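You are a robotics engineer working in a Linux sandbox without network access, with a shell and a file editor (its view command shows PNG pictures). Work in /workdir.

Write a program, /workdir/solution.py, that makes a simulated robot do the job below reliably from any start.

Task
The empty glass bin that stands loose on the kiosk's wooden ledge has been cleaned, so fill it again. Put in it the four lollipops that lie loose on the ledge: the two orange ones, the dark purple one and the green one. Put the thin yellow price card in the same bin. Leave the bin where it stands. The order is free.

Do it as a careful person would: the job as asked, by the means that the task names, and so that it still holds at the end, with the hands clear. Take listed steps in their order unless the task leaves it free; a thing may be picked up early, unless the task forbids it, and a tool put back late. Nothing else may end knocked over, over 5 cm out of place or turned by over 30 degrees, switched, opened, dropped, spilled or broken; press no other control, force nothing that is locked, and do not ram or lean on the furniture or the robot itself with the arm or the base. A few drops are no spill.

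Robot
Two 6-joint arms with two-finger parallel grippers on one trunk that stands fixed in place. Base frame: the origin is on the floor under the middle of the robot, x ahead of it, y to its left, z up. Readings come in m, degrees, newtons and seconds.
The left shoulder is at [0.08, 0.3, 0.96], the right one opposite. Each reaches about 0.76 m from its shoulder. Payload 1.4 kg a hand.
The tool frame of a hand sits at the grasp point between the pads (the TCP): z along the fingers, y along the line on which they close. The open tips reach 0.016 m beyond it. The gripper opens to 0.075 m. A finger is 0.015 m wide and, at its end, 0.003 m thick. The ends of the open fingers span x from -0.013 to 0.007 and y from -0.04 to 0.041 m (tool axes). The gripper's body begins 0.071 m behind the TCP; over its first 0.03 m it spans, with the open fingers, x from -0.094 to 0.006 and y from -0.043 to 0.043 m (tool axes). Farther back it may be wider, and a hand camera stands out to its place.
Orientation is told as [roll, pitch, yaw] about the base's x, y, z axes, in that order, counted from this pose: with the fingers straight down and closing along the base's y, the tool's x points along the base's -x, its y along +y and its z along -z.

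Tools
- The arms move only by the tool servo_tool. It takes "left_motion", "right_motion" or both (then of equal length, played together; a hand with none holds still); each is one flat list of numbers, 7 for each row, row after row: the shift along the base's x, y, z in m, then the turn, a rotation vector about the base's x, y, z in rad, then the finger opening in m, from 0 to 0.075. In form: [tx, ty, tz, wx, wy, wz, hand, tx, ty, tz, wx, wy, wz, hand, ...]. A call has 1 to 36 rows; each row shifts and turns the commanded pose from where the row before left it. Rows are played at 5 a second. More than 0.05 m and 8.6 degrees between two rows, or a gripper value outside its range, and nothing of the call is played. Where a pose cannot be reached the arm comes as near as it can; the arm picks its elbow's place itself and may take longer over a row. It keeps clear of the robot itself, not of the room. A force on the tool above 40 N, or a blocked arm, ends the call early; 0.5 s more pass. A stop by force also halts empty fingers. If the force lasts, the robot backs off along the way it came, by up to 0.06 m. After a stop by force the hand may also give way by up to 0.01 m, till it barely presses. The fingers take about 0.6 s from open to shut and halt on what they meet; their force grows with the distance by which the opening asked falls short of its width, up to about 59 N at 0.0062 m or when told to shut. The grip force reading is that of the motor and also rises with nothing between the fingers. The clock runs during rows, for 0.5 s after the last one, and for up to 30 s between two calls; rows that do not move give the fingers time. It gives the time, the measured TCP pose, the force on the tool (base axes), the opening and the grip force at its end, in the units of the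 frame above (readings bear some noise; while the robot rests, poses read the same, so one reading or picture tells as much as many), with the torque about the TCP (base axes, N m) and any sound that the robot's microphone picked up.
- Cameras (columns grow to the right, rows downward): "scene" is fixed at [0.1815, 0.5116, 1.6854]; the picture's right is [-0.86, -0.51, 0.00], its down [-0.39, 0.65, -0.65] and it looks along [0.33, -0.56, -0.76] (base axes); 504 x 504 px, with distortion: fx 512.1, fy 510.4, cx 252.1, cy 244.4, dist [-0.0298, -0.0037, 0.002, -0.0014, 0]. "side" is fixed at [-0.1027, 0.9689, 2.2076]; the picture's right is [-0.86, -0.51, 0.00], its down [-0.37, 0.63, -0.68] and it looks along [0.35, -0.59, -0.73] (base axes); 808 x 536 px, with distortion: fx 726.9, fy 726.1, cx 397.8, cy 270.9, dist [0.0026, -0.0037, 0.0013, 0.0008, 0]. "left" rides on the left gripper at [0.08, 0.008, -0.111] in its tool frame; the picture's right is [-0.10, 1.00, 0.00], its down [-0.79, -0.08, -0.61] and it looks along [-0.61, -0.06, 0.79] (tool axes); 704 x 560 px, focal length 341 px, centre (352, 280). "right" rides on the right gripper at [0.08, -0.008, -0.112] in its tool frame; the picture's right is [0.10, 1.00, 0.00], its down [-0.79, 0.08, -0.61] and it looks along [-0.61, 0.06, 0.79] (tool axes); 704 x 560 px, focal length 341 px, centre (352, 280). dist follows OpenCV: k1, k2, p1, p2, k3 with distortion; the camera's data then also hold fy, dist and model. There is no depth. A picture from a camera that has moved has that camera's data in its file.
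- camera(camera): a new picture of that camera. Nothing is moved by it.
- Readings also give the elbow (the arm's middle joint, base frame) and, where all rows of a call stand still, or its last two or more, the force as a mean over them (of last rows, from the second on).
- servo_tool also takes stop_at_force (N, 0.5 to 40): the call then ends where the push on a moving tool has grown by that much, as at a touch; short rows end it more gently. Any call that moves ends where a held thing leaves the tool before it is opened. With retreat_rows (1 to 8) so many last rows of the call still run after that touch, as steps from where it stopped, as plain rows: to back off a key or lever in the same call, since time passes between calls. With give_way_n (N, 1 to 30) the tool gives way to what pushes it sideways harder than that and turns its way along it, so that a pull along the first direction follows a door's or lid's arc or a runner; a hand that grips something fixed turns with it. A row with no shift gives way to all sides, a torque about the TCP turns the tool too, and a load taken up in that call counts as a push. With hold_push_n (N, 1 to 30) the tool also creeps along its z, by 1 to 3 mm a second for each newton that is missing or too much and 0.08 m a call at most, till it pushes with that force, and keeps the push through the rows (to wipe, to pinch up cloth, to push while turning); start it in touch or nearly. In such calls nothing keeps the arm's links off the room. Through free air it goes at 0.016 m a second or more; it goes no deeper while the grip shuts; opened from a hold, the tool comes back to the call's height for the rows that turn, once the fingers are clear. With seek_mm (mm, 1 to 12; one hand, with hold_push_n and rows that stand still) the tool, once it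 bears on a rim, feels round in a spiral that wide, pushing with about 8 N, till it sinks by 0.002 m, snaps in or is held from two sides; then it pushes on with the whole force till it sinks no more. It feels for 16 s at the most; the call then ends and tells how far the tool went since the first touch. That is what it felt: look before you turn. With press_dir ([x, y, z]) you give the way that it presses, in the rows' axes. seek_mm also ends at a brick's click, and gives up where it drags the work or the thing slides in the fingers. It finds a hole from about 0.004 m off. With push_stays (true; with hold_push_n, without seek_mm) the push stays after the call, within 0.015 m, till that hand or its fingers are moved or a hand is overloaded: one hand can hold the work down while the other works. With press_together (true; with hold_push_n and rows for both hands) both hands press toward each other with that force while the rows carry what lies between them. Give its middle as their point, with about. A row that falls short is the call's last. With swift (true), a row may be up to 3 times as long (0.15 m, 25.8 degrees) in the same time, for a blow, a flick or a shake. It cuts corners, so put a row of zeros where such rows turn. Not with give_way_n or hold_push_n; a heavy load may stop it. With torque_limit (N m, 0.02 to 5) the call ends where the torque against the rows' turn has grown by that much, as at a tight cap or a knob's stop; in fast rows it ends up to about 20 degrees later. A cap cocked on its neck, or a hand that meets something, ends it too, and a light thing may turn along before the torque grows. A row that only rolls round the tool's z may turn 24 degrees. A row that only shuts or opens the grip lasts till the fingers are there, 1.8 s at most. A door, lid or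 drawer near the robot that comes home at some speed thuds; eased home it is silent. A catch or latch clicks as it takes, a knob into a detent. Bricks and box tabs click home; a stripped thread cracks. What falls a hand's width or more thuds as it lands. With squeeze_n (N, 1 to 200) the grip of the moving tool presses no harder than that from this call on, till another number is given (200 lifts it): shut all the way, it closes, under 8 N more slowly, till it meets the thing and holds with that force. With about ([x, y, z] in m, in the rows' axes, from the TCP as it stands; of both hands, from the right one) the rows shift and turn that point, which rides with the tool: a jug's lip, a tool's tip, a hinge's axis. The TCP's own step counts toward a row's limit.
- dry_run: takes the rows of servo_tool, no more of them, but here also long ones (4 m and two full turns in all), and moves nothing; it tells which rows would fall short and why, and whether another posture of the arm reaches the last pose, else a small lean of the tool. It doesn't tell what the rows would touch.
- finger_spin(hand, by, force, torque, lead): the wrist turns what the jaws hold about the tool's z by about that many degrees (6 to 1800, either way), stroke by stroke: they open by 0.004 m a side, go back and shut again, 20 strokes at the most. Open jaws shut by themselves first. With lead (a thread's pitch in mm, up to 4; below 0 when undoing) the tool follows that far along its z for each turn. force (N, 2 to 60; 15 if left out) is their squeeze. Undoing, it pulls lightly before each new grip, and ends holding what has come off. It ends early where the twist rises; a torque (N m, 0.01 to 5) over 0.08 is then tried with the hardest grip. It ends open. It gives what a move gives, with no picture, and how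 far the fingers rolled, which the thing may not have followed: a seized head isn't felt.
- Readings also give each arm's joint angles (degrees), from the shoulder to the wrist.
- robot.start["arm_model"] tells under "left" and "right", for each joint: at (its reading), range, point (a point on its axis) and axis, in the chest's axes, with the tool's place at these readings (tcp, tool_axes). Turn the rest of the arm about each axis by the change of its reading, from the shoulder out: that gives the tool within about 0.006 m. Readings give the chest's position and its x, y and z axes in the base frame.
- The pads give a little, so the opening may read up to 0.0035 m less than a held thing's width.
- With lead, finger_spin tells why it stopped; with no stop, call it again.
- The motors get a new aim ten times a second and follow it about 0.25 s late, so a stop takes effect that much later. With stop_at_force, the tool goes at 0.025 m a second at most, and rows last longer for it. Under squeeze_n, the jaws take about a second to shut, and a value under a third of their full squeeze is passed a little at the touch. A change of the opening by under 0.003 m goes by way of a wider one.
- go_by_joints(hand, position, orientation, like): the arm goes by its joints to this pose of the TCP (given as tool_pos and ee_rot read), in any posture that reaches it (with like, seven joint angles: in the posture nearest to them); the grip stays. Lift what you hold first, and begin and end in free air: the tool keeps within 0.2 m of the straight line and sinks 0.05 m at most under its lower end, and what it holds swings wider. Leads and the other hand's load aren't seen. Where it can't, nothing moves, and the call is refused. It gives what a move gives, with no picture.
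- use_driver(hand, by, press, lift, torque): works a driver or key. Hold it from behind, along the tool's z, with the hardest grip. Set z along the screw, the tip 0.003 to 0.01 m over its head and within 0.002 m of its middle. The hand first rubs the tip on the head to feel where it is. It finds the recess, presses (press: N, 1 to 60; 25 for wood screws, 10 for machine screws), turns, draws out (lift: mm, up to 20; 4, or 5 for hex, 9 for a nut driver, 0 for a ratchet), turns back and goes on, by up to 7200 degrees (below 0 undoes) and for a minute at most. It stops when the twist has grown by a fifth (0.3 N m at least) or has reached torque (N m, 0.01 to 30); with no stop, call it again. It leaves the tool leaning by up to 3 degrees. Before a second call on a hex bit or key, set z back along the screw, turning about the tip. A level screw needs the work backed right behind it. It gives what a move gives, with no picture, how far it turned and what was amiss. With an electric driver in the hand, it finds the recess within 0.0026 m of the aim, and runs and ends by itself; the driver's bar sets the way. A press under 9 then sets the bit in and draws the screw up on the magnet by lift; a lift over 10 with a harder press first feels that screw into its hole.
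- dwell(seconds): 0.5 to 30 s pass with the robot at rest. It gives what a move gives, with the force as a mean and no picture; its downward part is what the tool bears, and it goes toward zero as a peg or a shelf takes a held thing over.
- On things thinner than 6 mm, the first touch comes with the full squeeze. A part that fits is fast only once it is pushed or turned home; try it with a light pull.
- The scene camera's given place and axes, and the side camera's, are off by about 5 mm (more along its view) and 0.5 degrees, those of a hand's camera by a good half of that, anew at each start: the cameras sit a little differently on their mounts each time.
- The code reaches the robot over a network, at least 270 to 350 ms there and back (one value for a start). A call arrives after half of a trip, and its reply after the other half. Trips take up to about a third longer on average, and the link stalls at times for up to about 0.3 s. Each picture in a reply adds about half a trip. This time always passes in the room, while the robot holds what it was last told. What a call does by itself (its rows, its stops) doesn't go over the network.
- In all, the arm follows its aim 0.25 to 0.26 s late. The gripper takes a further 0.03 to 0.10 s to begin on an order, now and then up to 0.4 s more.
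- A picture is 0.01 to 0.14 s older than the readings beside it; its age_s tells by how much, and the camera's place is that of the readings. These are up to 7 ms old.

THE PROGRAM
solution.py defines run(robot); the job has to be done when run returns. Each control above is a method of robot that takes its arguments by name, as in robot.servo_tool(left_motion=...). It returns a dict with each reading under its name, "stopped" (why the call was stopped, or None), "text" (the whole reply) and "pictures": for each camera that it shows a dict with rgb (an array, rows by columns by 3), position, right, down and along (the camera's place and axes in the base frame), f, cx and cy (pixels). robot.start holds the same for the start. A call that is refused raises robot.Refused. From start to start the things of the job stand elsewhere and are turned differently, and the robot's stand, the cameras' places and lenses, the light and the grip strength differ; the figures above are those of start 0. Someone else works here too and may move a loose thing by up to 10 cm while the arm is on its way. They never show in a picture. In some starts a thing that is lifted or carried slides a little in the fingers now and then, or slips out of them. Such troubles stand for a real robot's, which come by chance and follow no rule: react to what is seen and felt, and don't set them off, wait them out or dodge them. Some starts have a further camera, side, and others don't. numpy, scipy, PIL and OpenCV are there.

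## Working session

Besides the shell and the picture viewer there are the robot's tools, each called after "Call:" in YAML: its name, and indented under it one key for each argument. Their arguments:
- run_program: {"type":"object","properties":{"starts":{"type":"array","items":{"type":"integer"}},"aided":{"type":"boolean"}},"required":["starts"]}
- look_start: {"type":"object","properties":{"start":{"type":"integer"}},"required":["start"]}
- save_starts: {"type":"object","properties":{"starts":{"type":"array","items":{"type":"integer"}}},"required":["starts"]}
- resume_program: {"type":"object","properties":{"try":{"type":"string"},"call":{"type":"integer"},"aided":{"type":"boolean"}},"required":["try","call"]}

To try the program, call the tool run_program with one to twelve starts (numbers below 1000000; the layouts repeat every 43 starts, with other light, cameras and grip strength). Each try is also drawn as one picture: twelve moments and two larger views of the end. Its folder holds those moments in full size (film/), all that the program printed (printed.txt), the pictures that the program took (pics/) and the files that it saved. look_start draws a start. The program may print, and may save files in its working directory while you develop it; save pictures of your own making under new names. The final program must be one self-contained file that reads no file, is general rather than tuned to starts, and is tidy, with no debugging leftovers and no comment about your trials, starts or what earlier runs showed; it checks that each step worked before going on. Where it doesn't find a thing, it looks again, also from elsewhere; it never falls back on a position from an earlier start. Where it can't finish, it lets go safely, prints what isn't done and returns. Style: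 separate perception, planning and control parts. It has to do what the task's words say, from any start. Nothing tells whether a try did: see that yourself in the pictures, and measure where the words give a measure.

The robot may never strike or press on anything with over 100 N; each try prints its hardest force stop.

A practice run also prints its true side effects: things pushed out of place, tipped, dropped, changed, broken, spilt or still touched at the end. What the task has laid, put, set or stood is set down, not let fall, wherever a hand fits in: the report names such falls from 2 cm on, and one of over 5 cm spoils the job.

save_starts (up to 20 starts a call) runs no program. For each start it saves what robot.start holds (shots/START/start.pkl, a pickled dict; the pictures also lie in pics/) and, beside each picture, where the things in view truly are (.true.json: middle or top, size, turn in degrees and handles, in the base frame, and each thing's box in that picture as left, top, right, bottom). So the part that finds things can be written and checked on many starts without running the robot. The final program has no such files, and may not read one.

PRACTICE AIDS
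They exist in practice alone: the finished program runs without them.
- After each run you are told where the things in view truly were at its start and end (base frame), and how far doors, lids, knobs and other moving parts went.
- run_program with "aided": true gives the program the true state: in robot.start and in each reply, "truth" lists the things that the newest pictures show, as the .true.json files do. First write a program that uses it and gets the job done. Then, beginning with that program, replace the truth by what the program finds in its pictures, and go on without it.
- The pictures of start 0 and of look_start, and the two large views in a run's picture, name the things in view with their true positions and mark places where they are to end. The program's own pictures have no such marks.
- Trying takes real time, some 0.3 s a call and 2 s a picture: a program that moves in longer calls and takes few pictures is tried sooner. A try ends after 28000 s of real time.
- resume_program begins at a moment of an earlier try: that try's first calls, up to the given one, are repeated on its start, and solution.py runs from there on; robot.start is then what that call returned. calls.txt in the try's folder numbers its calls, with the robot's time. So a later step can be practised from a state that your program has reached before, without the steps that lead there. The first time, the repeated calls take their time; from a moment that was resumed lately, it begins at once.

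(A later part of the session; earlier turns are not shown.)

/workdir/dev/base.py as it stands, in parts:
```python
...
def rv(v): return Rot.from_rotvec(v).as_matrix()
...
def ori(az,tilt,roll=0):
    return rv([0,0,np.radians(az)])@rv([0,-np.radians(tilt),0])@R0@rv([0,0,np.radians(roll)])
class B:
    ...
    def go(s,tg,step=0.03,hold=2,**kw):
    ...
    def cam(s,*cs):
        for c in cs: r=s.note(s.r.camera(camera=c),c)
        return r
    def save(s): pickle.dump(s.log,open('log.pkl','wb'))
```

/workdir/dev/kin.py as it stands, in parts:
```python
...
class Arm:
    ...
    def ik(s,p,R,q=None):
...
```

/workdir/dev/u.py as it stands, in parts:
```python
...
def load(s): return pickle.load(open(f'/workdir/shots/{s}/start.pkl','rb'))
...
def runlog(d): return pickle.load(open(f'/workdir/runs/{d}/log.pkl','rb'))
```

View /workdir/v/a.png

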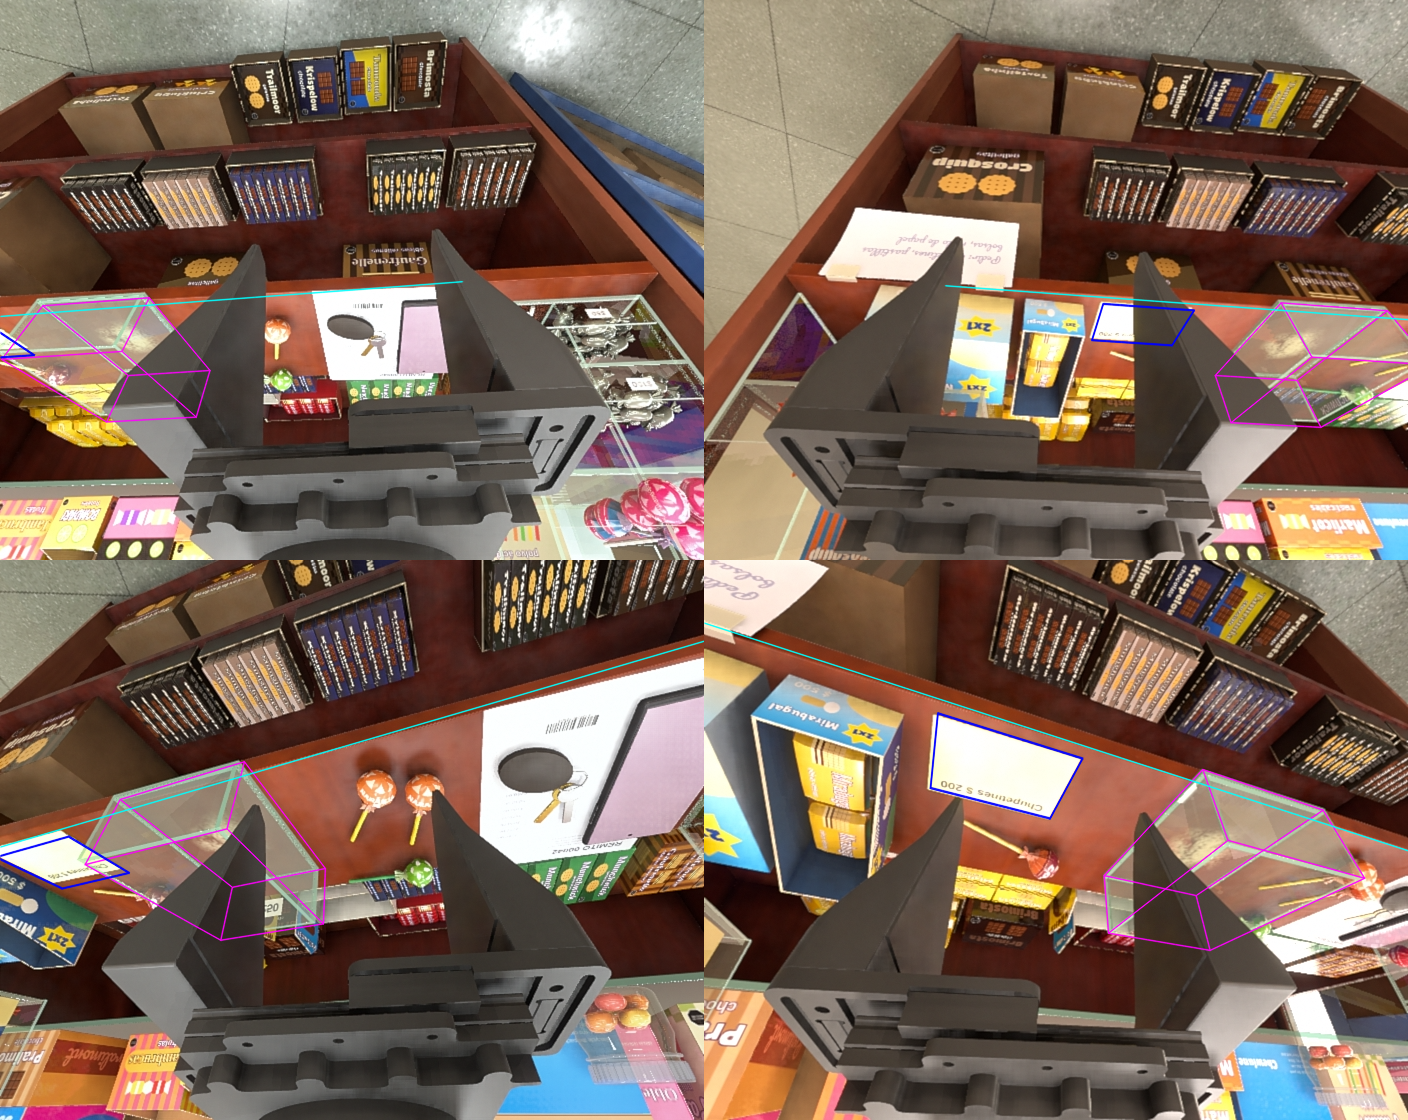

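View /workdir/v/b.png

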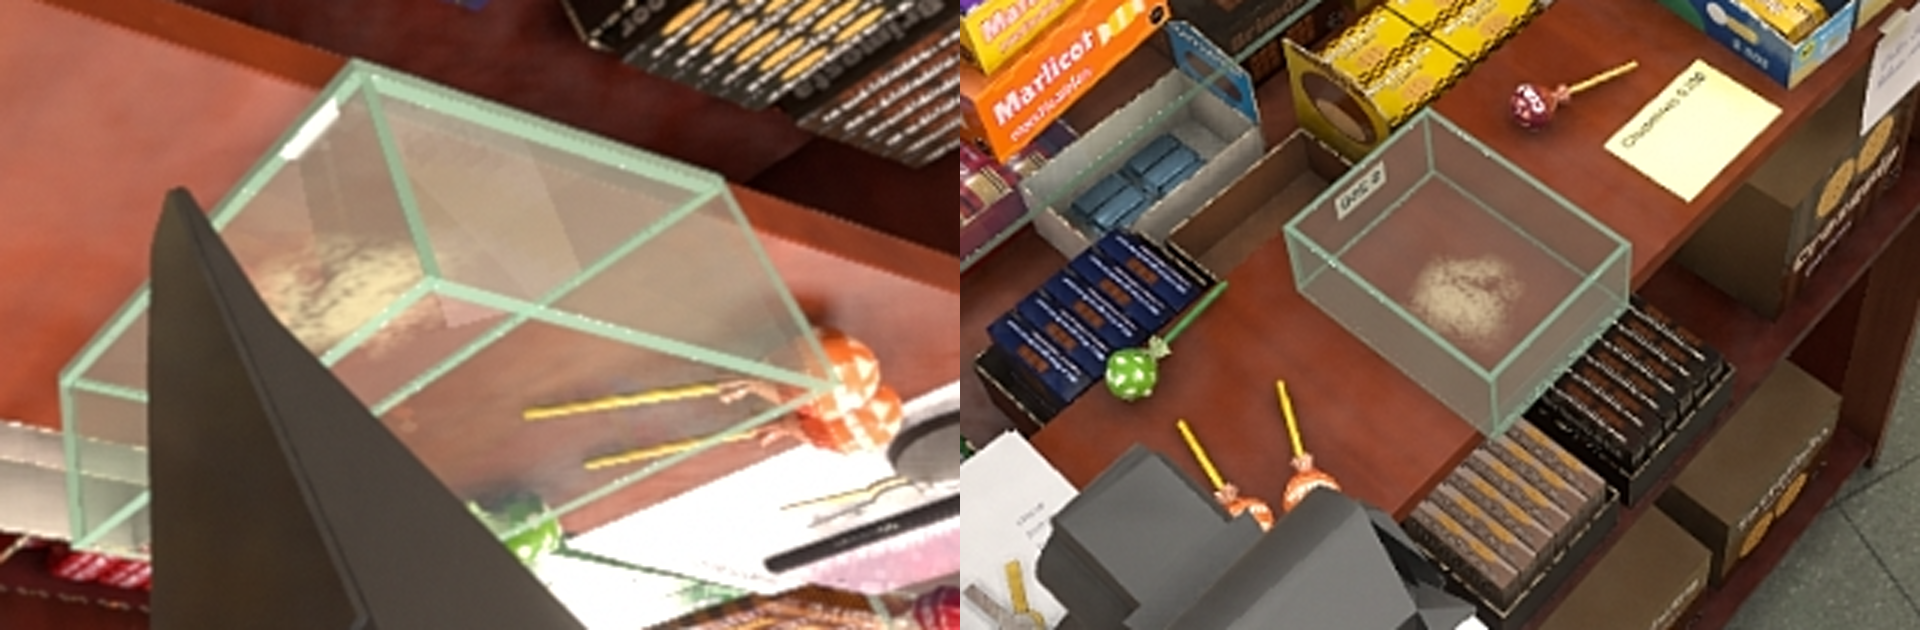

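```bash
cd /workdir; cat > dev/e2.py <<'E'
def run(robot):
    b=B(robot); A=np.array
    arms={h:Arm(robot.start,h) for h in('left','right')}
    T=robot.start['truth']
    o=[t for t in T if t['name']=='key fob' ]
    fob=[t for t in T if t['name']=='taped note'][0]['centre']
    ox,oy=round((fob[0]-0.497)/0.05)*0.05,round((fob[1]+0.425)/0.05)*0.05
    print(ox,oy)
    b.go({'left':(A([0.31,0.3,1.03]),ori(0,0),0.075),'right':(A([0.31,-0.3,1.03]),ori(0,0),0.075)})
    home={h:(A([0.37,s*0.3,1.10]),ori(0,25),0.075) for h,s in(('left',1),('right',-1))}
    b.go(home)
    b.cam('scene','side')
    rng=np.random.default_rng(int(abs(robot.start['left_tool_pos'][1])*1e4))
    for h,s in(('left',1),('right',-1)):
        n=0
        while n<22:
            p=A([rng.uniform(0.45,0.64)+ox,s*rng.uniform(-0.02,0.2)+oy,rng.uniform(1.06,1.17)])
            az=np.degrees(np.arctan2(p[1]-s*0.3,p[0]-0.06))+rng.uniform(-25,25)
            R=ori(az,rng.uniform(15,50),rng.uniform(-35,35) if n<17 else s*rng.uniform(40,90))
            if (p+R@[0.09,0,-0.12])[2]<1.05: continue
            p0,Ra=b.cmd[h]; ok=True; q=None
            for u in np.linspace(0,1,6):
                q,e=arms[h].ik(p0+u*(p-p0),rv(u*Rot.from_matrix(R@Ra.T).as_rotvec())@Ra,q)
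                if e>1e-3 or (u>0 and (np.minimum(q-arms[h].rng[:,0],arms[h].rng[:,1]-q).min()<0.05 or q[2]<0.3)): ok=False;break
            if not ok: continue
            b.go({h:(p,R,0.075 if n%4 else 0.0)},hold=4); b.cam(h); n+=1
        b.go({h:(A([0.45,s*0.22,1.12]),ori(0,35),0.075)})
        b.go({h:home[h]})
    b.save()
E
cat dev/base.py dev/kin.py dev/e2.py > solution.py
```

```text
(no output)
```

Call:
run_program:
  starts: [0,2,8,13]
  aided: true

```text
start 0: the program ran to its end; ended at 176 s after 96 calls; force stops 0; side effects: none; picture: runs/005_start0/film.png
truly, at the start (base frame, m): price card middle [0.545, -0.235, 0.931], turned -90.0 degrees; $ 250 glass bin top [0.565, -0.035, 0.934], turned -90.0 degrees; lollipop middle [0.565, 0.098, 0.939], turned -30.0 degrees; lollipop middle [0.584, 0.141, 0.939], turned -15.0 degrees; lollipop middle [0.658, -0.175, 0.939], turned -93.0 degrees; dotted lollipop middle [0.668, 0.135, 0.939], turned -60.0 degrees; chocolate wafer middle [0.557, -0.337, 0.957], turned -4.0 degrees; key fob middle [0.567, 0.241, 0.936], turned -125.0 degrees; taped note middle [0.497, -0.475, 0.878]; mobile phone middle [0.6, 0.328, 0.935], turned -91.0 degrees; delivery note middle [0.602, 0.269, 0.93]; delivery note middle [0.608, 0.276, 0.931]; blue wafer carton middle [0.59, -0.339, 0.964], turned -94.0 degrees; brass door key middle [0.608, 0.258, 0.932], turned to -0.0 degrees (shut -35.0, open 100.0); steel door key middle [0.61, 0.267, 0.934], turned to 0.0 degrees (shut -35.0, open 100.0); wrapped mint middle [0.556, 0.471, 0.943], turned 165.0 degrees
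truly, at the end (base frame, m): price card middle [0.545, -0.235, 0.931], turned -90.0 degrees; $ 250 glass bin top [0.565, -0.035, 0.934], turned -90.0 degrees; lollipop middle [0.565, 0.098, 0.939], turned -30.0 degrees; lollipop middle [0.584, 0.141, 0.939], turned -15.0 degrees; lollipop middle [0.658, -0.175, 0.939], turned -93.0 degrees; dotted lollipop middle [0.668, 0.135, 0.939], turned -60.0 degrees; wrapped bonbon middle [0.561, -0.429, 1.166], turned 179.0 degrees; chocolate wafer middle [0.557, -0.337, 0.957], turned -4.0 degrees; wrapped bonbon middle [0.546, -0.439, 1.192], turned -95.0 degrees; wrapped toffee middle [0.556, -0.447, 1.038], turned 75.0 degrees; wrapped toffee middle [0.576, -0.443, 1.055], turned -20.0 degrees; chew packet middle [0.585, 0.411, 1.02], turned 1.0 degrees; wrapped bonbon middle [0.55, -0.476, 1.166], turned 101.0 degrees; lollipop middle [0.578, 0.501, 1.114], turned 48.0 degrees; key fob middle [0.567, 0.241, 0.936], turned -125.0 degrees; chocolate slab middle [0.612, -0.406, 1.072], turned 180.0 degrees
truly, parts that move: brass door key turns from -35 (shut) to 100 (open) degrees: -0 at the start, -0 to -0 on the way, -0 at the end; steel door key turns from -35 (shut) to 100 (open) degrees: 0 at the start, 0 to 0 on the way, 0 at the end
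.6  0.2] F [4.0, 0.8, 2.7] op 0.0002 45.3 None []
t 109.6 right cmd [ 0.4926 -0.2266  1.1075] err mm [-0.9 -0.   1.7] deg [ 0.2 -0.6 -0.4] F [-3.3, 0.6, -3.7] op 0.075 0.0 None []
t 113.7 right cmd [ 0.5542 -0.0607  1.0731] err mm [-1.2 -0.9 -2.6] deg [-0.2  0.7  0.3] F [5.4, 1.5, 3.3] op 0.075 0.0 None []
t 117.7 right cmd [ 0.5433 -0.1971  1.1566] err mm [ 1.4  0.2 -2.5] deg [-0.1  0.2  0.4] F [-0.7, 1.2, -0.6] op 0.075 0.0 None []
t 122.8 right cmd [ 0.4924 -0.067   1.0774] err mm [-0.3 -1.2  1. ] deg [ 0.4  0.2 -0.1] F [1.3, 1.8, 1.4] op 0.0 43.1 None []
t 127.3 right cmd [ 0.5363 -0.1644  1.09  ] err mm [-0.8 -1.4 -2.3] deg [-0.3  0.4  0.2] F [5.3, 0.6, 3.9] op 0.0749 0.1 None []
t 130.7 right cmd [ 0.5914 -0.2362  1.0787] err mm [ 1.5  1.1 -5. ] deg [0.3 0.6 0. ] F [6.5, 1.8, 2.8] op 0.0749 0.1 None []
t 134.0 right cmd [ 0.5027 -0.1581  1.1193] err mm [ 2.4 -1.3 -3. ] deg [-0.5  0.2 -0.3] F [-0.2, 0.6, -0.1] op 0.0749 0.1 None []
t 138.4 right cmd [ 0.5864 -0.225   1.0805] err mm [-4.9  1.4  1. ] deg [ 0.4  0.5 -0.1] F [-5.9, -2.2, -3.1] op 0.0002 40.6 None []
t 141.4 right cmd [ 0.4807 -0.196   1.1124] err mm [ 4.5 -0.1 -0.7] deg [ 0.1 -0.3 -0.5] F [2.8, 0.8, 2.5] op 0.0751 0.1 None []
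t 144.8 right cmd [ 0.5041 -0.2423  1.1312] err mm [-0.6 -0.4  3.8] deg [ 0.1 -0.6 -0.2] F [-3.9, -0.1, -2.9] op 0.0751 0.0 None []
t 147.8 right cmd [ 0.4777 -0.1457  1.0877] err mm [ 1.4 -1.8 -2.8] deg [-0.1  0.7 -0.3] F [5.0, 1.4, 4.9] op 0.0751 0.2 None []
t 151.2 right cmd [ 0.6023 -0.1714  1.0945] err mm [-3.5  1.2  5.6] deg [ 0.5 -0.1  0. ] F [0.6, 0.9, 1.2] op 0.0002 43.3 None []
t 155.7 right cmd [ 0.535  -0.082   1.0694] err mm [ 2.2  0.1 -4.5] deg [ 0.2  0.7 -0.1] F [4.0, 1.5, 2.0] op 0.0746 0.1 None []
t 159.0 right cmd [ 0.5625 -0.1825  1.1325] err mm [-1.  -1.5  2.3] deg [ 0.3 -0.3 -0.3] F [-4.1, -1.4, -3.2] op 0.0746 0.0 None []
t 162.2 right cmd [ 0.4635 -0.2172  1.0744] err mm [ 2.5 -0.6 -1.8] deg [-0.1  0.4  0.2] F [3.7, -0.5, 1.2] op 0.0746 0.0 None []
t 165.9 right cmd [ 0.602  -0.1024  1.0831] err mm [ 0.3 -2.   7.8] deg [ 0.7 -0.9  0.4] F [-0.3, -0.7, 1.5] op 0.0 45.6 None []
t 169.3 right cmd [ 0.5893 -0.1914  1.0676] err mm [ 3.9  0.6 -4.7] deg [ 0.2 -0.1 -0.3] F [6.0, 1.6, 2.1] op 0.0745 0.1 None []
t 173.9 right cmd [ 0.45 -0.22  1.12] err mm [ 2.7  1.1 -4.2] deg [-0.1  0.1  0.3] F [2.1, 0.6, 1.0] op 0.0745 0.1 None []
t 175.9 right cmd [ 0.37 -0.3   1.1 ] err mm [ 3.7 -0.6 -1.8] deg [-0.2 -0.3 -0.3] F [2.7, -0.1, 3.2] op 0.0745 0.2 None []

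start 2: the program ran to its end; ended at 193 s after 96 calls; force stops 0; side effects: none; picture: runs/005_start2/film.png
truly, at the start (base frame, m): price card middle [0.482, -0.181, 0.931], turned -98.0 degrees; lollipop middle [0.515, 0.148, 0.939], turned -30.0 degrees; lollipop middle [0.534, 0.191, 0.939], turned -15.0 degrees; lollipop middle [0.566, -0.184, 0.939], turned -74.0 degrees; dotted lollipop middle [0.605, 0.135, 0.938], turned -2.0 degrees; taped note middle [0.447, -0.425, 0.878]; chocolate wafer middle [0.507, -0.287, 0.941], turned -4.0 degrees; chocolate wafer middle [0.507, -0.287, 0.957], turned -4.0 degrees; key fob middle [0.517, 0.291, 0.936], turned -125.0 degrees; blue wafer carton middle [0.54, -0.289, 0.964], turned -94.0 degrees; delivery note middle [0.552, 0.319, 0.93]; sealed wafer carton middle [0.532, -0.399, 0.958], turned -94.0 degrees; brass door key middle [0.558, 0.308, 0.932], turned to -0.0 degrees (shut -35.0, open 100.0); delivery note middle [0.558, 0.326, 0.931]; steel door key middle [0.56, 0.317, 0.934], turned to 0.0 degrees (shut -35.0, open 100.0); mobile phone middle [0.55, 0.378, 0.935], turned -91.0 degrees
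truly, at the end (base frame, m): price card middle [0.482, -0.181, 0.931], turned -98.0 degrees; $ 250 glass bin top [0.515, 0.015, 0.934], turned -90.0 degrees; lollipop middle [0.515, 0.148, 0.939], turned -30.0 degrees; lollipop middle [0.534, 0.191, 0.939], turned -15.0 degrees; lollipop middle [0.566, -0.184, 0.939], turned -74.0 degrees; dotted lollipop middle [0.605, 0.135, 0.938], turned -2.0 degrees; wrapped toffee middle [0.506, -0.397, 1.038], turned 75.0 degrees; wrapped bonbon middle [0.511, -0.379, 1.166], turned 179.0 degrees; wrapped bonbon middle [0.496, -0.389, 1.192], turned -95.0 degrees; wrapped toffee middle [0.526, -0.393, 1.055], turned -20.0 degrees; chocolate wafer middle [0.507, -0.287, 0.957], turned -4.0 degrees; wrapped bonbon middle [0.5, -0.426, 1.166], turned 101.0 degrees; wrapped toffee middle [0.537, -0.392, 1.038], turned -108.0 degrees; chocolate slab middle [0.562, -0.356, 1.072], turned 180.0 degrees; wrapped toffee middle [0.53, -0.417, 1.052], turned 170.0 degrees; chocolate wafer middle [0.507, -0.287, 0.941], turned -4.0 degrees
truly, parts that move: brass door key turns from -35 (shut) to 100 (open) degrees: -0 at the start, -0 to -0 on the way, -0 at the end; steel door key turns from -35 (shut) to 100 (open) degrees: 0 at the start, 0 to 0 on the way, 0 at the end
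.   0.6] F [3.8, 1.6, 3.4] op 0.0001 40.6 None []
t 119.6 right cmd [ 0.4213 -0.1096  1.06  ] err mm [ 2.6 -0.5 -3.6] deg [-0.5  0.7 -0.8] F [3.2, 1.7, 1.9] op 0.0751 0.1 None []
t 124.5 right cmd [ 0.4225 -0.0126  1.0817] err mm [ 1.1 -0.6  2.1] deg [ 0.7 -0.2 -0.3] F [-3.6, -2.9, -4.5] op 0.0751 0.0 None []
t 128.4 right cmd [ 0.4608 -0.1004  1.0887] err mm [ 0.2 -0.5  1.8] deg [ 0.1 -0.7  0.2] F [-5.3, -2.4, -3.4] op 0.0751 0.0 None []
t 131.7 right cmd [ 0.5748 -0.1573  1.1175] err mm [0.1 2.1 0.6] deg [-0.1 -0.3 -0.2] F [-7.6, -0.4, -5.9] op 0.0 41.9 None []
t 136.8 right cmd [ 0.403  -0.1692  1.1655] err mm [ 2.4  1.3 -5.2] deg [-0.2  0.5  0. ] F [5.8, 1.8, 5.2] op 0.075 0.0 None []
t 140.9 right cmd [ 0.4628 -0.2     1.1443] err mm [-0.3  1.8  0.6] deg [ 0.1 -0.4  0.1] F [-1.5, 1.6, 0.4] op 0.075 0.1 None []
t 144.4 right cmd [ 0.575  -0.1973  1.0866] err mm [1.1 3.2 1.6] deg [-0.4 -0.7  0.2] F [-4.4, -1.3, -3.0] op 0.075 0.1 None []
t 148.3 right cmd [ 0.4122 -0.0672  1.0637] err mm [ 2.5  0.1 -4.5] deg [-0.5  0.6 -0.1] F [-0.5, -1.4, -2.1] op 0.0002 38.2 None []
t 153.0 right cmd [ 0.4897 -0.129   1.0991] err mm [ 1.   2.4 -5.9] deg [-0.2  0.8 -0.1] F [2.5, 1.8, 2.0] op 0.0749 0.1 None []
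t 157.3 right cmd [0.471  0.0069 1.0869] err mm [ 0.7 -1.   0.6] deg [ 0.3 -0.1  0.1] F [-3.0, -4.7, -4.0] op 0.0749 0.1 None []
t 162.7 right cmd [ 0.4499 -0.0789  1.1371] err mm [-0.3  2.2  1.2] deg [ 0.3 -0.4 -0. ] F [-5.1, -1.9, -4.5] op 0.0749 0.1 None []
t 166.2 right cmd [ 0.4844 -0.125   1.0916] err mm [ 1.3  4.4 -5.2] deg [-0.2  0.5  0.8] F [1.9, 1.5, 0.6] op 0.0 43.8 None []
t 170.0 right cmd [ 0.4278 -0.1541  1.0953] err mm [ 2.3  0.3 -3. ] deg [-0.1  0.8 -0.1] F [3.9, 0.6, 3.9] op 0.0754 0.0 None []
t 173.3 right cmd [ 0.5527 -0.085   1.0803] err mm [0.4 1.4 0.4] deg [ 0.5 -0.  -0.2] F [-6.1, -3.5, -5.0] op 0.0754 0.1 None []
t 176.8 right cmd [ 0.5335 -0.1551  1.1516] err mm [ 2.8  2.5 -5.5] deg [-0.4  0.6  0.4] F [1.1, 1.1, 0.3] op 0.0754 0.0 None []
t 182.4 right cmd [ 0.4254 -0.0567  1.0815] err mm [ 1.1 -1.1 -0.6] deg [ 0.2 -0.2 -0.4] F [-3.9, -3.3, -3.8] op 0.0 41.7 None []
t 187.2 right cmd [ 0.4829 -0.1872  1.1642] err mm [-0.4  3.9  0.5] deg [-0.1 -0.3  0.9] F [-2.7, -1.6, -3.8] op 0.0749 0.1 None []
t 190.9 right cmd [ 0.45 -0.22  1.12] err mm [ 3.   2.9 -4. ] deg [-0.5  0.3  0.6] F [3.8, 1.9, 4.7] op 0.0749 0.0 None []
t 193.0 right cmd [ 0.37 -0.3   1.1 ] err mm [ 3.7  2.8 -1. ] deg [-0.3 -0.3 -0. ] F [2.2, 0.6, 3.2] op 0.0749 0.1 None []

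start 8: the program ran to its end; ended at 202 s after 96 calls; force stops 0; side effects: none; picture: runs/005_start8/film.png
truly, at the start (base frame, m): price card middle [0.592, -0.166, 0.931], turned 86.0 degrees; $ 250 glass bin top [0.634, -0.002, 0.934], turned 72.0 degrees; lollipop middle [0.615, 0.148, 0.939], turned -30.0 degrees; lollipop middle [0.634, 0.191, 0.939], turned -15.0 degrees; lollipop middle [0.685, -0.19, 0.939], turned -74.0 degrees; dotted lollipop middle [0.683, 0.232, 0.939], turned 16.0 degrees; taped note middle [0.547, -0.425, 0.878]; chocolate wafer middle [0.607, -0.287, 0.941], turned -4.0 degrees; key fob middle [0.617, 0.291, 0.936], turned -125.0 degrees; chocolate wafer middle [0.607, -0.287, 0.957], turned -4.0 degrees; delivery note middle [0.652, 0.319, 0.93]; blue wafer carton middle [0.64, -0.289, 0.964], turned -94.0 degrees; brass door key middle [0.658, 0.308, 0.932], turned to -0.0 degrees (shut -35.0, open 100.0); delivery note middle [0.658, 0.326, 0.931]; sealed wafer carton middle [0.632, -0.399, 0.958], turned -94.0 degrees; steel door key middle [0.66, 0.317, 0.934], turned to 0.0 degrees (shut -35.0, open 100.0)
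truly, at the end (base frame, m): price card middle [0.592, -0.166, 0.931], turned 86.0 degrees; $ 250 glass bin top [0.634, -0.002, 0.934], turned 72.0 degrees; lollipop middle [0.615, 0.148, 0.939], turned -30.0 degrees; lollipop middle [0.634, 0.191, 0.939], turned -15.0 degrees; lollipop middle [0.685, -0.19, 0.939], turned -74.0 degrees; dotted lollipop middle [0.683, 0.232, 0.939], turned 16.0 degrees; wrapped bonbon middle [0.596, -0.389, 1.192], turned -95.0 degrees; wrapped bonbon middle [0.611, -0.379, 1.166], turned 179.0 degrees; wrapped toffee middle [0.606, -0.397, 1.038], turned 75.0 degrees; wrapped bonbon middle [0.6, -0.426, 1.166], turned 101.0 degrees; wrapped toffee middle [0.626, -0.393, 1.055], turned -20.0 degrees; chocolate wafer middle [0.607, -0.287, 0.957], turned -4.0 degrees; chocolate wafer middle [0.607, -0.287, 0.941], turned -4.0 degrees; wrapped toffee middle [0.637, -0.392, 1.038], turned -108.0 degrees; wrapped toffee middle [0.63, -0.417, 1.052], turned 170.0 degrees; wrapped toffee middle [0.615, -0.447, 1.038], turned -41.0 degrees
truly, parts that move: brass door key turns from -35 (shut) to 100 (open) degrees: -0 at the start, -0 to -0 on the way, -0 at the end; steel door key turns from -35 (shut) to 100 (open) degrees: 0 at the start, 0 to 0 on the way, 0 at the end
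0.2] F [0.7, 0.5, 1.3] op 0.0002 41.9 None []
t 123.5 right cmd [ 0.5157 -0.1849  1.0711] err mm [ 4.2 -0.6 -3.9] deg [-0.5 -0.2  0.2] F [4.2, 0.4, 1.2] op 0.075 0.1 None []
t 126.5 right cmd [ 0.5265 -0.109   1.0924] err mm [-3.5 -1.7  1.5] deg [0.  0.3 0.4] F [-4.8, -3.0, -3.0] op 0.075 0.0 None []
t 133.4 right cmd [ 0.5436 -0.1171  1.1081] err mm [-1.6  0.5  2.7] deg [ 0.1 -0.2 -0.3] F [-6.3, -0.9, -3.4] op 0.075 0.0 None []
t 136.9 right cmd [ 0.5332 -0.1712  1.108 ] err mm [ 3.9  0.4 -4.1] deg [-0.1  0.3 -0.5] F [1.5, -0.3, 0.4] op 0.0001 40.5 None []
t 142.4 right cmd [ 0.5198 -0.185   1.068 ] err mm [ 1.6 -0.9 -4.8] deg [-0.3  0.9  0.5] F [4.3, 1.0, 1.9] op 0.075 0.0 None []
t 149.0 right cmd [ 0.5383 -0.1114  1.1188] err mm [ 0.4 -0.2  4.9] deg [-0.1 -0.8 -0.2] F [-0.1, 0.2, 1.5] op 0.075 0.0 None []
t 152.2 right cmd [ 0.5453 -0.0642  1.08  ] err mm [-1.6 -2.2  8.9] deg [ 0.6 -0.6  0.2] F [0.6, -1.4, 1.7] op 0.075 0.1 None []
t 156.3 right cmd [ 0.5391 -0.1382  1.1212] err mm [ 4.1  0.1 -7.6] deg [-0.8  0.4 -0.1] F [-0.1, -0.7, -1.3] op 0.0001 37.9 None []
t 160.7 right cmd [ 0.5652 -0.1738  1.0832] err mm [0.5 0.2 2.8] deg [ 0.2 -0.4 -0.6] F [0.0, -0.1, 0.2] op 0.0751 0.1 None []
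t 164.2 right cmd [ 0.5232 -0.1463  1.111 ] err mm [ 2.7 -1.9 -3.6] deg [-0.2  0.7  0.3] F [4.6, 0.2, 3.5] op 0.0751 0.1 None []
t 168.3 right cmd [ 0.5366 -0.1244  1.1142] err mm [ 1.1 -3.4  3.7] deg [ 0.2 -0.2 -0.8] F [-3.7, -1.3, -2.6] op 0.0751 0.0 None []
t 172.8 right cmd [ 0.5182 -0.0981  1.0623] err mm [ 0.6 -2.1  8.7] deg [ 0.5 -0.9  0.1] F [0.3, -0.3, 1.5] op 0.0001 37.8 None []
t 178.3 right cmd [ 0.5263 -0.1975  1.116 ] err mm [ 1.6 -0.  -2.2] deg [ 0.3  0.4 -0.3] F [1.3, 0.7, 0.7] op 0.0751 0.0 None []
t 181.8 right cmd [ 0.5258 -0.1258  1.0879] err mm [-1.5 -2.5  5. ] deg [ 0.3 -0.3  0.2] F [-5.1, -3.3, -3.7] op 0.0751 0.1 None []
t 187.1 right cmd [ 0.5912 -0.0871  1.1059] err mm [ 0.2 -0.5  2.2] deg [ 0.2 -0.2 -0.4] F [-3.8, -0.7, -0.2] op 0.0751 0.0 None []
t 191.1 right cmd [ 0.5094 -0.1967  1.1639] err mm [ 2.8  0.5 -2.1] deg [-0.   0.3  0.5] F [2.3, 1.9, 1.4] op 0.0 37.8 None []
t 194.5 right cmd [ 0.5582 -0.1288  1.1119] err mm [-1.3 -2.   2.8] deg [ 0.7 -0.  -0.4] F [-4.9, -2.2, -3.2] op 0.0746 0.0 None []
t 199.3 right cmd [ 0.45 -0.22  1.12] err mm [ 4.2 -0.6 -0.7] deg [-0.3 -0.4  0.2] F [3.1, 1.9, 3.1] op 0.0746 0.1 None []
t 201.4 right cmd [ 0.37 -0.3   1.1 ] err mm [ 4.6 -0.9 -0.4] deg [-0.2 -0.5 -0.6] F [3.0, 1.3, 2.7] op 0.0746 0.1 None []

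start 13: the program ran to its end; ended at 177 s after 96 calls; force stops 0; side effects: none; picture: runs/005_start13/film.png
truly, at the start (base frame, m): price card middle [0.545, -0.185, 0.931], turned -90.0 degrees; $ 250 glass bin top [0.565, 0.015, 0.934], turned -90.0 degrees; lollipop middle [0.565, 0.148, 0.939], turned -30.0 degrees; lollipop middle [0.584, 0.191, 0.939], turned -15.0 degrees; lollipop middle [0.613, -0.093, 0.939], turned -16.0 degrees; dotted lollipop middle [0.661, 0.2, 0.938], turned 0.0 degrees; taped note middle [0.497, -0.425, 0.878]; key fob middle [0.567, 0.291, 0.936], turned -125.0 degrees; chocolate wafer middle [0.557, -0.287, 0.957], turned -4.0 degrees; delivery note middle [0.602, 0.319, 0.93]; blue wafer carton middle [0.59, -0.289, 0.964], turned -94.0 degrees; brass door key middle [0.608, 0.308, 0.932], turned to -0.0 degrees (shut -35.0, open 100.0); delivery note middle [0.608, 0.326, 0.931]; steel door key middle [0.61, 0.317, 0.934], turned to 0.0 degrees (shut -35.0, open 100.0); mobile phone middle [0.6, 0.378, 0.935], turned -91.0 degrees; sealed wafer carton middle [0.582, -0.399, 0.958], turned -94.0 degrees
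truly, at the end (base frame, m): price card middle [0.545, -0.185, 0.931], turned -90.0 degrees; $ 250 glass bin top [0.565, 0.015, 0.934], turned -90.0 degrees; lollipop middle [0.565, 0.148, 0.939], turned -30.0 degrees; lollipop middle [0.584, 0.191, 0.939], turned -15.0 degrees; lollipop middle [0.613, -0.093, 0.939], turned -16.0 degrees; dotted lollipop middle [0.661, 0.2, 0.938], turned 0.0 degrees; wrapped bonbon middle [0.561, -0.379, 1.166], turned 179.0 degrees; wrapped bonbon middle [0.546, -0.389, 1.192], turned -95.0 degrees; wrapped toffee middle [0.556, -0.397, 1.038], turned 75.0 degrees; wrapped bonbon middle [0.55, -0.426, 1.166], turned 101.0 degrees; chocolate wafer middle [0.557, -0.287, 0.957], turned -4.0 degrees; wrapped toffee middle [0.587, -0.392, 1.038], turned -108.0 degrees; wrapped bonbon middle [0.548, -0.44, 1.193], turned -87.0 degrees; wrapped bonbon middle [0.583, -0.397, 1.189], turned 157.0 degrees; chocolate slab middle [0.612, -0.356, 1.072], turned 180.0 degrees; key fob middle [0.567, 0.291, 0.936], turned -125.0 degrees
truly, parts that move: brass door key turns from -35 (shut) to 100 (open) degrees: -0 at the start, -0 to -0 on the way, -0 at the end; steel door key turns from -35 (shut) to 100 (open) degrees: 0 at the start, 0 to 0 on the way, 0 at the end
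.6, 3.1, 1.9] op 0.0 39.6 None []
t 112.5 right cmd [ 0.4988 -0.038   1.0601] err mm [ 0.1 -2.6  3.5] deg [ 0.3 -0.7 -0.4] F [-6.2, -6.5, -4.9] op 0.0751 0.1 None []
t 116.5 right cmd [ 0.5028 -0.0629  1.1503] err mm [ 0.3 -0.1 -1.7] deg [-0.5 -0.4  0.4] F [-1.6, 0.1, -1.1] op 0.0751 0.2 None []
t 120.0 right cmd [ 0.4917 -0.0983  1.0821] err mm [ 0.5 -1.8 -4.7] deg [ 0.1  1.  -0.2] F [3.5, 1.7, 0.0] op 0.0751 0.0 None []
t 124.2 right cmd [ 0.4927 -0.1617  1.0627] err mm [ 0.3 -0.  -3. ] deg [-0.7  0.3  0. ] F [3.1, 1.6, 2.1] op 0.0001 39.9 None []
t 127.4 right cmd [ 0.4629 -0.1465  1.1294] err mm [-1.3 -1.5  0.7] deg [ 0.3 -0.   0. ] F [-3.3, -1.7, -3.8] op 0.0752 0.0 None []
t 130.4 right cmd [ 0.4703 -0.0866  1.074 ] err mm [-2.3 -2.9  5.5] deg [ 0.2 -0.5  0.5] F [-1.4, -1.6, 0.6] op 0.0752 0.0 None []
t 133.9 right cmd [ 0.4886 -0.0703  1.12  ] err mm [-2.  -0.3  2.4] deg [-0.  -0.3 -0.2] F [-3.7, -1.1, -3.3] op 0.0752 0.0 None []
t 137.0 right cmd [ 0.4716 -0.028   1.0876] err mm [ 0.1  0.4 -5.3] deg [-0.5  0.6  0.1] F [3.5, 2.9, 2.7] op 0.0002 41.5 None []
t 139.7 right cmd [ 0.5337 -0.0555  1.0645] err mm [-3.7 -2.3 -0.1] deg [-0.2  0.3 -0.3] F [-4.0, -0.4, -2.4] op 0.0752 0.0 None []
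t 144.3 right cmd [ 0.4747 -0.1187  1.0623] err mm [-0.5  1.8 -3.8] deg [-0.3  0.6  0.7] F [0.8, 0.4, -0.6] op 0.0752 0.0 None []
t 147.5 right cmd [ 0.4991 -0.0453  1.135 ] err mm [-1.5 -2.9  3.8] deg [ 0.2 -0.2 -0.5] F [-4.1, -3.0, -4.2] op 0.0752 0.0 None []
t 151.6 right cmd [ 0.4796 -0.161   1.0797] err mm [-2.2  1.9  3. ] deg [ 0.2 -0.6  0.7] F [0.0, 0.6, 0.5] op 0.0 38.8 None []
t 157.1 right cmd [ 0.5759 -0.1638  1.0722] err mm [-2.6 -0.6  2.3] deg [-0.  -0.3 -0.2] F [-6.2, -0.8, -3.3] op 0.0753 0.1 None []
t 161.1 right cmd [ 0.4556 -0.1298  1.0872] err mm [ 3.7  0.1 -2.1] deg [ 0.4  0.3 -0. ] F [2.5, 1.2, 0.8] op 0.0753 0.1 None []
t 164.0 right cmd [ 0.5017 -0.19    1.1442] err mm [0.2 0.5 1.3] deg [-0.1 -0.1  0.6] F [2.0, 0.9, 2.1] op 0.0753 0.0 None []
t 167.1 right cmd [ 0.6284 -0.1463  1.1256] err mm [-3.2 -1.8  3. ] deg [-0.5 -0.1  0.2] F [-5.3, -0.1, -2.3] op 0.0001 36.0 None []
t 170.3 right cmd [ 0.5212 -0.1805  1.0663] err mm [ 1.  -1.4 -2.5] deg [-0.1  0.5  0.5] F [4.8, 1.4, 1.1] op 0.0748 0.0 None []
t 174.7 right cmd [ 0.45 -0.22  1.12] err mm [-1.2  0.8  1.3] deg [-0.2 -0.2  0.8] F [-4.1, -1.0, -5.2] op 0.0748 0.1 None []
t 176.8 right cmd [ 0.37 -0.3   1.1 ] err mm [ 1.8 -0.5 -0.8] deg [-0.5 -0.  -0. ] F [2.2, 1.4, 1.3] op 0.0748 0.0 None []
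```

```bash
cd /workdir/dev; cat > sfm.py <<'E'
from u import *
from kin import *
import itertools, scipy.sparse as sp, scipy.sparse.linalg as spl
sift=cv2.SIFT_create(2500,contrastThreshold=0.02)
def gmask(h,op):
    m=np.full((560,704),255,np.uint8)
    d=int((0.075-op)/0.075*88)
    P=[np.array([[250+d,225],[280+d,225],[280+d,430],[335,385],[420-d,385],[415-d,215],[450-d,215],[600-d,350],[630-d,410],[560,560],[150,560],[150,470],[85+d,410]])]
    cv2.fillPoly(m,P,0)
    return m if h=='left' else m[:,::-1].copy()
def feats(rgb,h,op):
    k,d=sift.detectAndCompute(cv2.cvtColor(rgb,cv2.COLOR_RGB2GRAY),gmask(h,op))
    d=np.sqrt(d/(d.sum(1,keepdims=True)+1e-9))
    return np.array([x.pt for x in k])-0.25,d.astype(np.float32)   # pixel-centre coords
def camR(p):
    R=np.stack([p['right'],p['down'],p['along']],1); U,_,V=np.linalg.svd(R); return U@V
def match(d1,d2,ratio=0.8):
    S=d1@d2.T; j=S.argmax(1); i=np.arange(len(d1)); b=S[i,j]; back=S.argmax(0); S[i,j]=-1; c=S.max(1)
    ok=(np.sqrt(np.maximum(2-2*b,0))<ratio*np.sqrt(np.maximum(2-2*c,0)))&(back[j]==i)
    return np.c_[i[ok],j[ok]]
if __name__=='__main__':
    V=[]
    for run,off in [('005_start0',(0,-.05)),('005_start2',(-.05,0)),('005_start8',(.05,0)),('005_start13',(0,0))]:
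        last=None
        for t,r,c in runlog(run):
            if t=='go': last=r; cmd=c
            elif t in('left','right'):
                p=r['pictures'][t]; uv,d=feats(p['rgb'],t,last[t+'_opening'])
                V.append(dict(run=run,h=t,uv=uv,d=d,f=p['f'],R=camR(p),C=np.array(p['position'])-[*off,0],off=np.array([*off,0]),q=last[t+'_joint angles'],tp=last[t+'_tool_pos'],tr=last[t+'_ee_rot'],F=last[t+'_contact_force'],cmd=cmd[t],rgb=p['rgb']))
    print(len(V),np.mean([len(v['uv']) for v in V]),set(v['f'] for v in V))
    M={}
    for i,v in enumerate(V):
        dist=[np.linalg.norm(v['C']-w['C'])+0.2*np.arccos(np.clip(v['R'][:,2]@w['R'][:,2],-1,1)) for w in V]
        o=np.argsort(dist)
        for j in list(o[1:14])+list(o[14:120:9]):
            a,b=min(i,j),max(i,j)
            if (a,b) in M: continue
            m=match(V[a]['d'],V[b]['d']); M[a,b]=None
            if len(m)<25: continue
            x1=(V[a]['uv'][m[:,0]]-[351.5,279.5])/V[a]['f']; x2=(V[b]['uv'][m[:,1]]-[351.5,279.5])/V[b]['f']
            E,inl=cv2.findEssentialMat(x1,x2,np.eye(3),cv2.RANSAC,0.999,1.0/341)
            if E is None or inl.sum()<20: continue
            M[a,b]=m[inl.ravel()>0]
    pickle.dump((V,M),open('/workdir/dev/sfm1.pkl','wb'))
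    print(len(M),np.median([len(m) for m in M.values() if m is not None]))
E
time python sfm.py
```

```text
Still running in the background as job /tmp/bash_jobs.1000/899090c8885b (pid 1755).
```

```bash
cat /tmp/bash_jobs.1000/899090c8885b/std*; top -bn1 | head -12; free -m
```

```text
top - 23:46:40 up  1:08,  0 users,  load average: 1.51, 1.35, 0.82
Tasks: 75 total, 2 running, 73 sleep, 0 d-sleep, 0 stopped, 0 zombie
%Cpu(s): 48.8 us,  0.0 sy,  0.0 ni, 44.2 id,  2.3 wa,  0.0 hi,  0.0 si,  4.7 st 
MiB Mem :   3987.2 total,   3230.7 free,    772.7 used,    203.9 buff/cache     
MiB Swap:      0.0 total,      0.0 free,      0.0 used.   3214.6 avail Mem 

  PID USER      PR  NI    VIRT    RES    SHR S  %CPU  %MEM     TIME+ COMMAND
 1758 agent     20   0  964752 515800  52540 R  97.8  12.6  14:29.75 python3.13
    1 root      10 -10   67208  12832  10032 S   0.0   0.3   0:19.96 process_a+
    2 root      20   0       0      0      0 S   0.0   0.0   0:00.00 kthreadd
    3 root      20   0       0      0      0 S   0.0   0.0   0:00.00 pool_work+
    4 root       0 -20       0      0      0 I   0.0   0.0   0:00.00 kworker/R+
               total        used        free      shared  buff/cache   available
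Mem:            3987         772        3230          13         203        3214
Swap:              0           0           0
```

```bash
cat /tmp/bash_jobs.1000/899090c8885b/std*; cd /workdir/dev; cat > sfm2.py <<'E'
from sfm import *
V,M=pickle.load(open('sfm1.pkl','rb'))
base=np.cumsum([0]+[len(v['uv']) for v in V])
from scipy.sparse.csgraph import connected_components
I=[];J=[]
for (a,b),m in M.items():
    if m is None: continue
    # loose epipolar check with the read poses
    r1=np.c_[(V[a]['uv'][m[:,0]]-[351.5,279.5])/V[a]['f'],np.ones(len(m))]@V[a]['R'].T
    r2=np.c_[(V[b]['uv'][m[:,1]]-[351.5,279.5])/V[b]['f'],np.ones(len(m))]@V[b]['R'].T
    I+=list(base[a]+m[:,0]); J+=list(base[b]+m[:,1])
n,lab=connected_components(sp.coo_matrix((np.ones(len(I)),(I,J)),shape=(base[-1],)*2),directed=False)
cam=np.repeat(np.arange(len(V)),np.diff(base)); uv=np.vstack([v['uv'] for v in V]); D=np.vstack([v['d'] for v in V])
cnt=np.bincount(lab); keep=np.where((cnt[lab]>=4)&(cnt[lab]<150))[0]
_,pt=np.unique(lab[keep],return_inverse=True); cam=cam[keep]; x=(uv[keep]-[351.5,279.5])/np.array([v['f'] for v in V])[cam,None]; D=D[keep]
Rs=np.array([v['R'] for v in V]); Cs=np.array([v['C'] for v in V]); R_0=Rs.copy(); C_0=Cs.copy()
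def tri():
    r=np.einsum('nij,nj->ni',Rs[cam],np.c_[x,np.ones(len(x))]); r/=np.linalg.norm(r,axis=1)[:,None]
    A=np.eye(3)-r[:,:,None]*r[:,None,:]; N=pt.max()+1; w=np.ones(len(x))
    for it in range(6):
        AA=np.zeros((N,3,3)); bb=np.zeros((N,3)); np.add.at(AA,pt,A*w[:,None,None]); np.add.at(bb,pt,w[:,None]*np.einsum('nij,nj->ni',A,Cs[cam]))
        X=np.linalg.solve(AA+1e-9*np.eye(3),bb[...,None])[...,0]
        d=X[pt]-Cs[cam]; e=np.linalg.norm(np.einsum('nij,nj->ni',A,d),axis=1)/np.linalg.norm(d,axis=1); w=1/(1+(e/max(0.003,np.median(e)))**2)
    return X
def res(X):
    Y=np.einsum('nji,nj->ni',Rs[cam],X[pt]-Cs[cam]); return Y,(Y[:,:2]/Y[:,2:]-x)*341
def ba(X,sig,its):
    global Rs,Cs
    for it in range(its):
        Y,r=res(X); e=np.linalg.norm(r,axis=1); w=np.sqrt(1/(1+(e/sig)**2)**2)*(Y[:,2]>0.03)
        z=np.maximum(Y[:,2],0.03)
        Jp=np.zeros((len(x),2,3)); Jp[:,0,0]=Jp[:,1,1]=1/z; Jp[:,:,2]=-Y[:,:2]/z[:,None]**2; Jp*=341*w[:,None,None]
        JX=Jp@Rs[cam].transpose(0,2,1); d=X[pt]-Cs[cam]
        Jw=np.cross(JX,d[:,None,:]); Jc=np.concatenate([-JX,Jw],2)
        nC=len(V); N=len(X); rr=r*w[:,None]
        H=np.zeros((N,3,3)); np.add.at(H,pt,JX.transpose(0,2,1)@JX); H+=np.eye(3)*(50+1e-4*np.trace(H,axis1=1,axis2=2)[:,None,None]*0.01)
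        gX=np.zeros((N,3)); np.add.at(gX,pt,np.einsum('nij,ni->nj',JX,rr))
        U=np.zeros((nC,6,6)); np.add.at(U,cam,Jc.transpose(0,2,1)@Jc); gC=np.zeros((nC,6)); np.add.at(gC,cam,np.einsum('nij,ni->nj',Jc,rr))
        pw=np.r_[[1/0.02**2]*3,[1/0.1**2]*3]*sig**2
        U+=np.diag(pw); gC+=pw*np.c_[Cs-C_0,Rot.from_matrix(Rs@R_0.transpose(0,2,1)).as_rotvec()]
        Wb=Jc.transpose(0,2,1)@JX
        ri=(cam[:,None,None]*6+np.arange(6)[None,:,None]+0*np.arange(3)); ci=(pt[:,None,None]*3+np.arange(3)[None,None,:]+0*np.arange(6)[:,None])
        W=sp.csr_matrix((Wb.ravel(),(ri.ravel(),ci.ravel())),shape=(nC*6,N*3))
        Hi=sp.bsr_matrix((np.linalg.inv(H),np.arange(N),np.arange(N+1))).tocsr()
        WH=W@Hi; S=sp.block_diag(U).toarray()-(WH@W.T).toarray()
        dc=-np.linalg.solve(S,gC.ravel()-WH@gX.ravel()); dX=-Hi@(gX.ravel()+W.T@dc)
        dc=dc.reshape(-1,6); Cs=Cs+dc[:,:3]; Rs=Rot.from_rotvec(dc[:,3:]).as_matrix()@Rs; X=X+dX.reshape(-1,3)
    print(sig,np.median(e),(e<1).mean(),flush=True)
    return X
for sig in [20,10,5,2,1,1]:
    X=tri(); X=ba(X,sig,4)
Y,r=res(X); e=np.linalg.norm(r,axis=1); ok=(e<1.2)&(Y[:,2]>0.03)
pickle.dump(dict(Rs=Rs,Cs=Cs,X=X,pt=pt[ok],cam=cam[ok],D=D[ok].astype(np.float16)),open('sfm2.pkl','wb'))
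print(len(X),np.bincount(cam[ok]).min())
E
time python sfm2.py
```

```text
real	10m6.770s
user	14m22.939s
sys	0m12.251s
176 1703.1818181818182 {340.7}
3375 70.0
20 0.8164191047944782 0.5563739550893296
10 0.5722037248377201 0.639270201606294
5 0.4990784438659963 0.6700745779380429
2 0.44693855187585096 0.6885551548926405
1 0.41309695708540384 0.6824393542042289
1 0.41258129988037673 0.6824700868710047
8323 128
real	0m57.699s
user	0m53.335s
sys	0m1.594s
```

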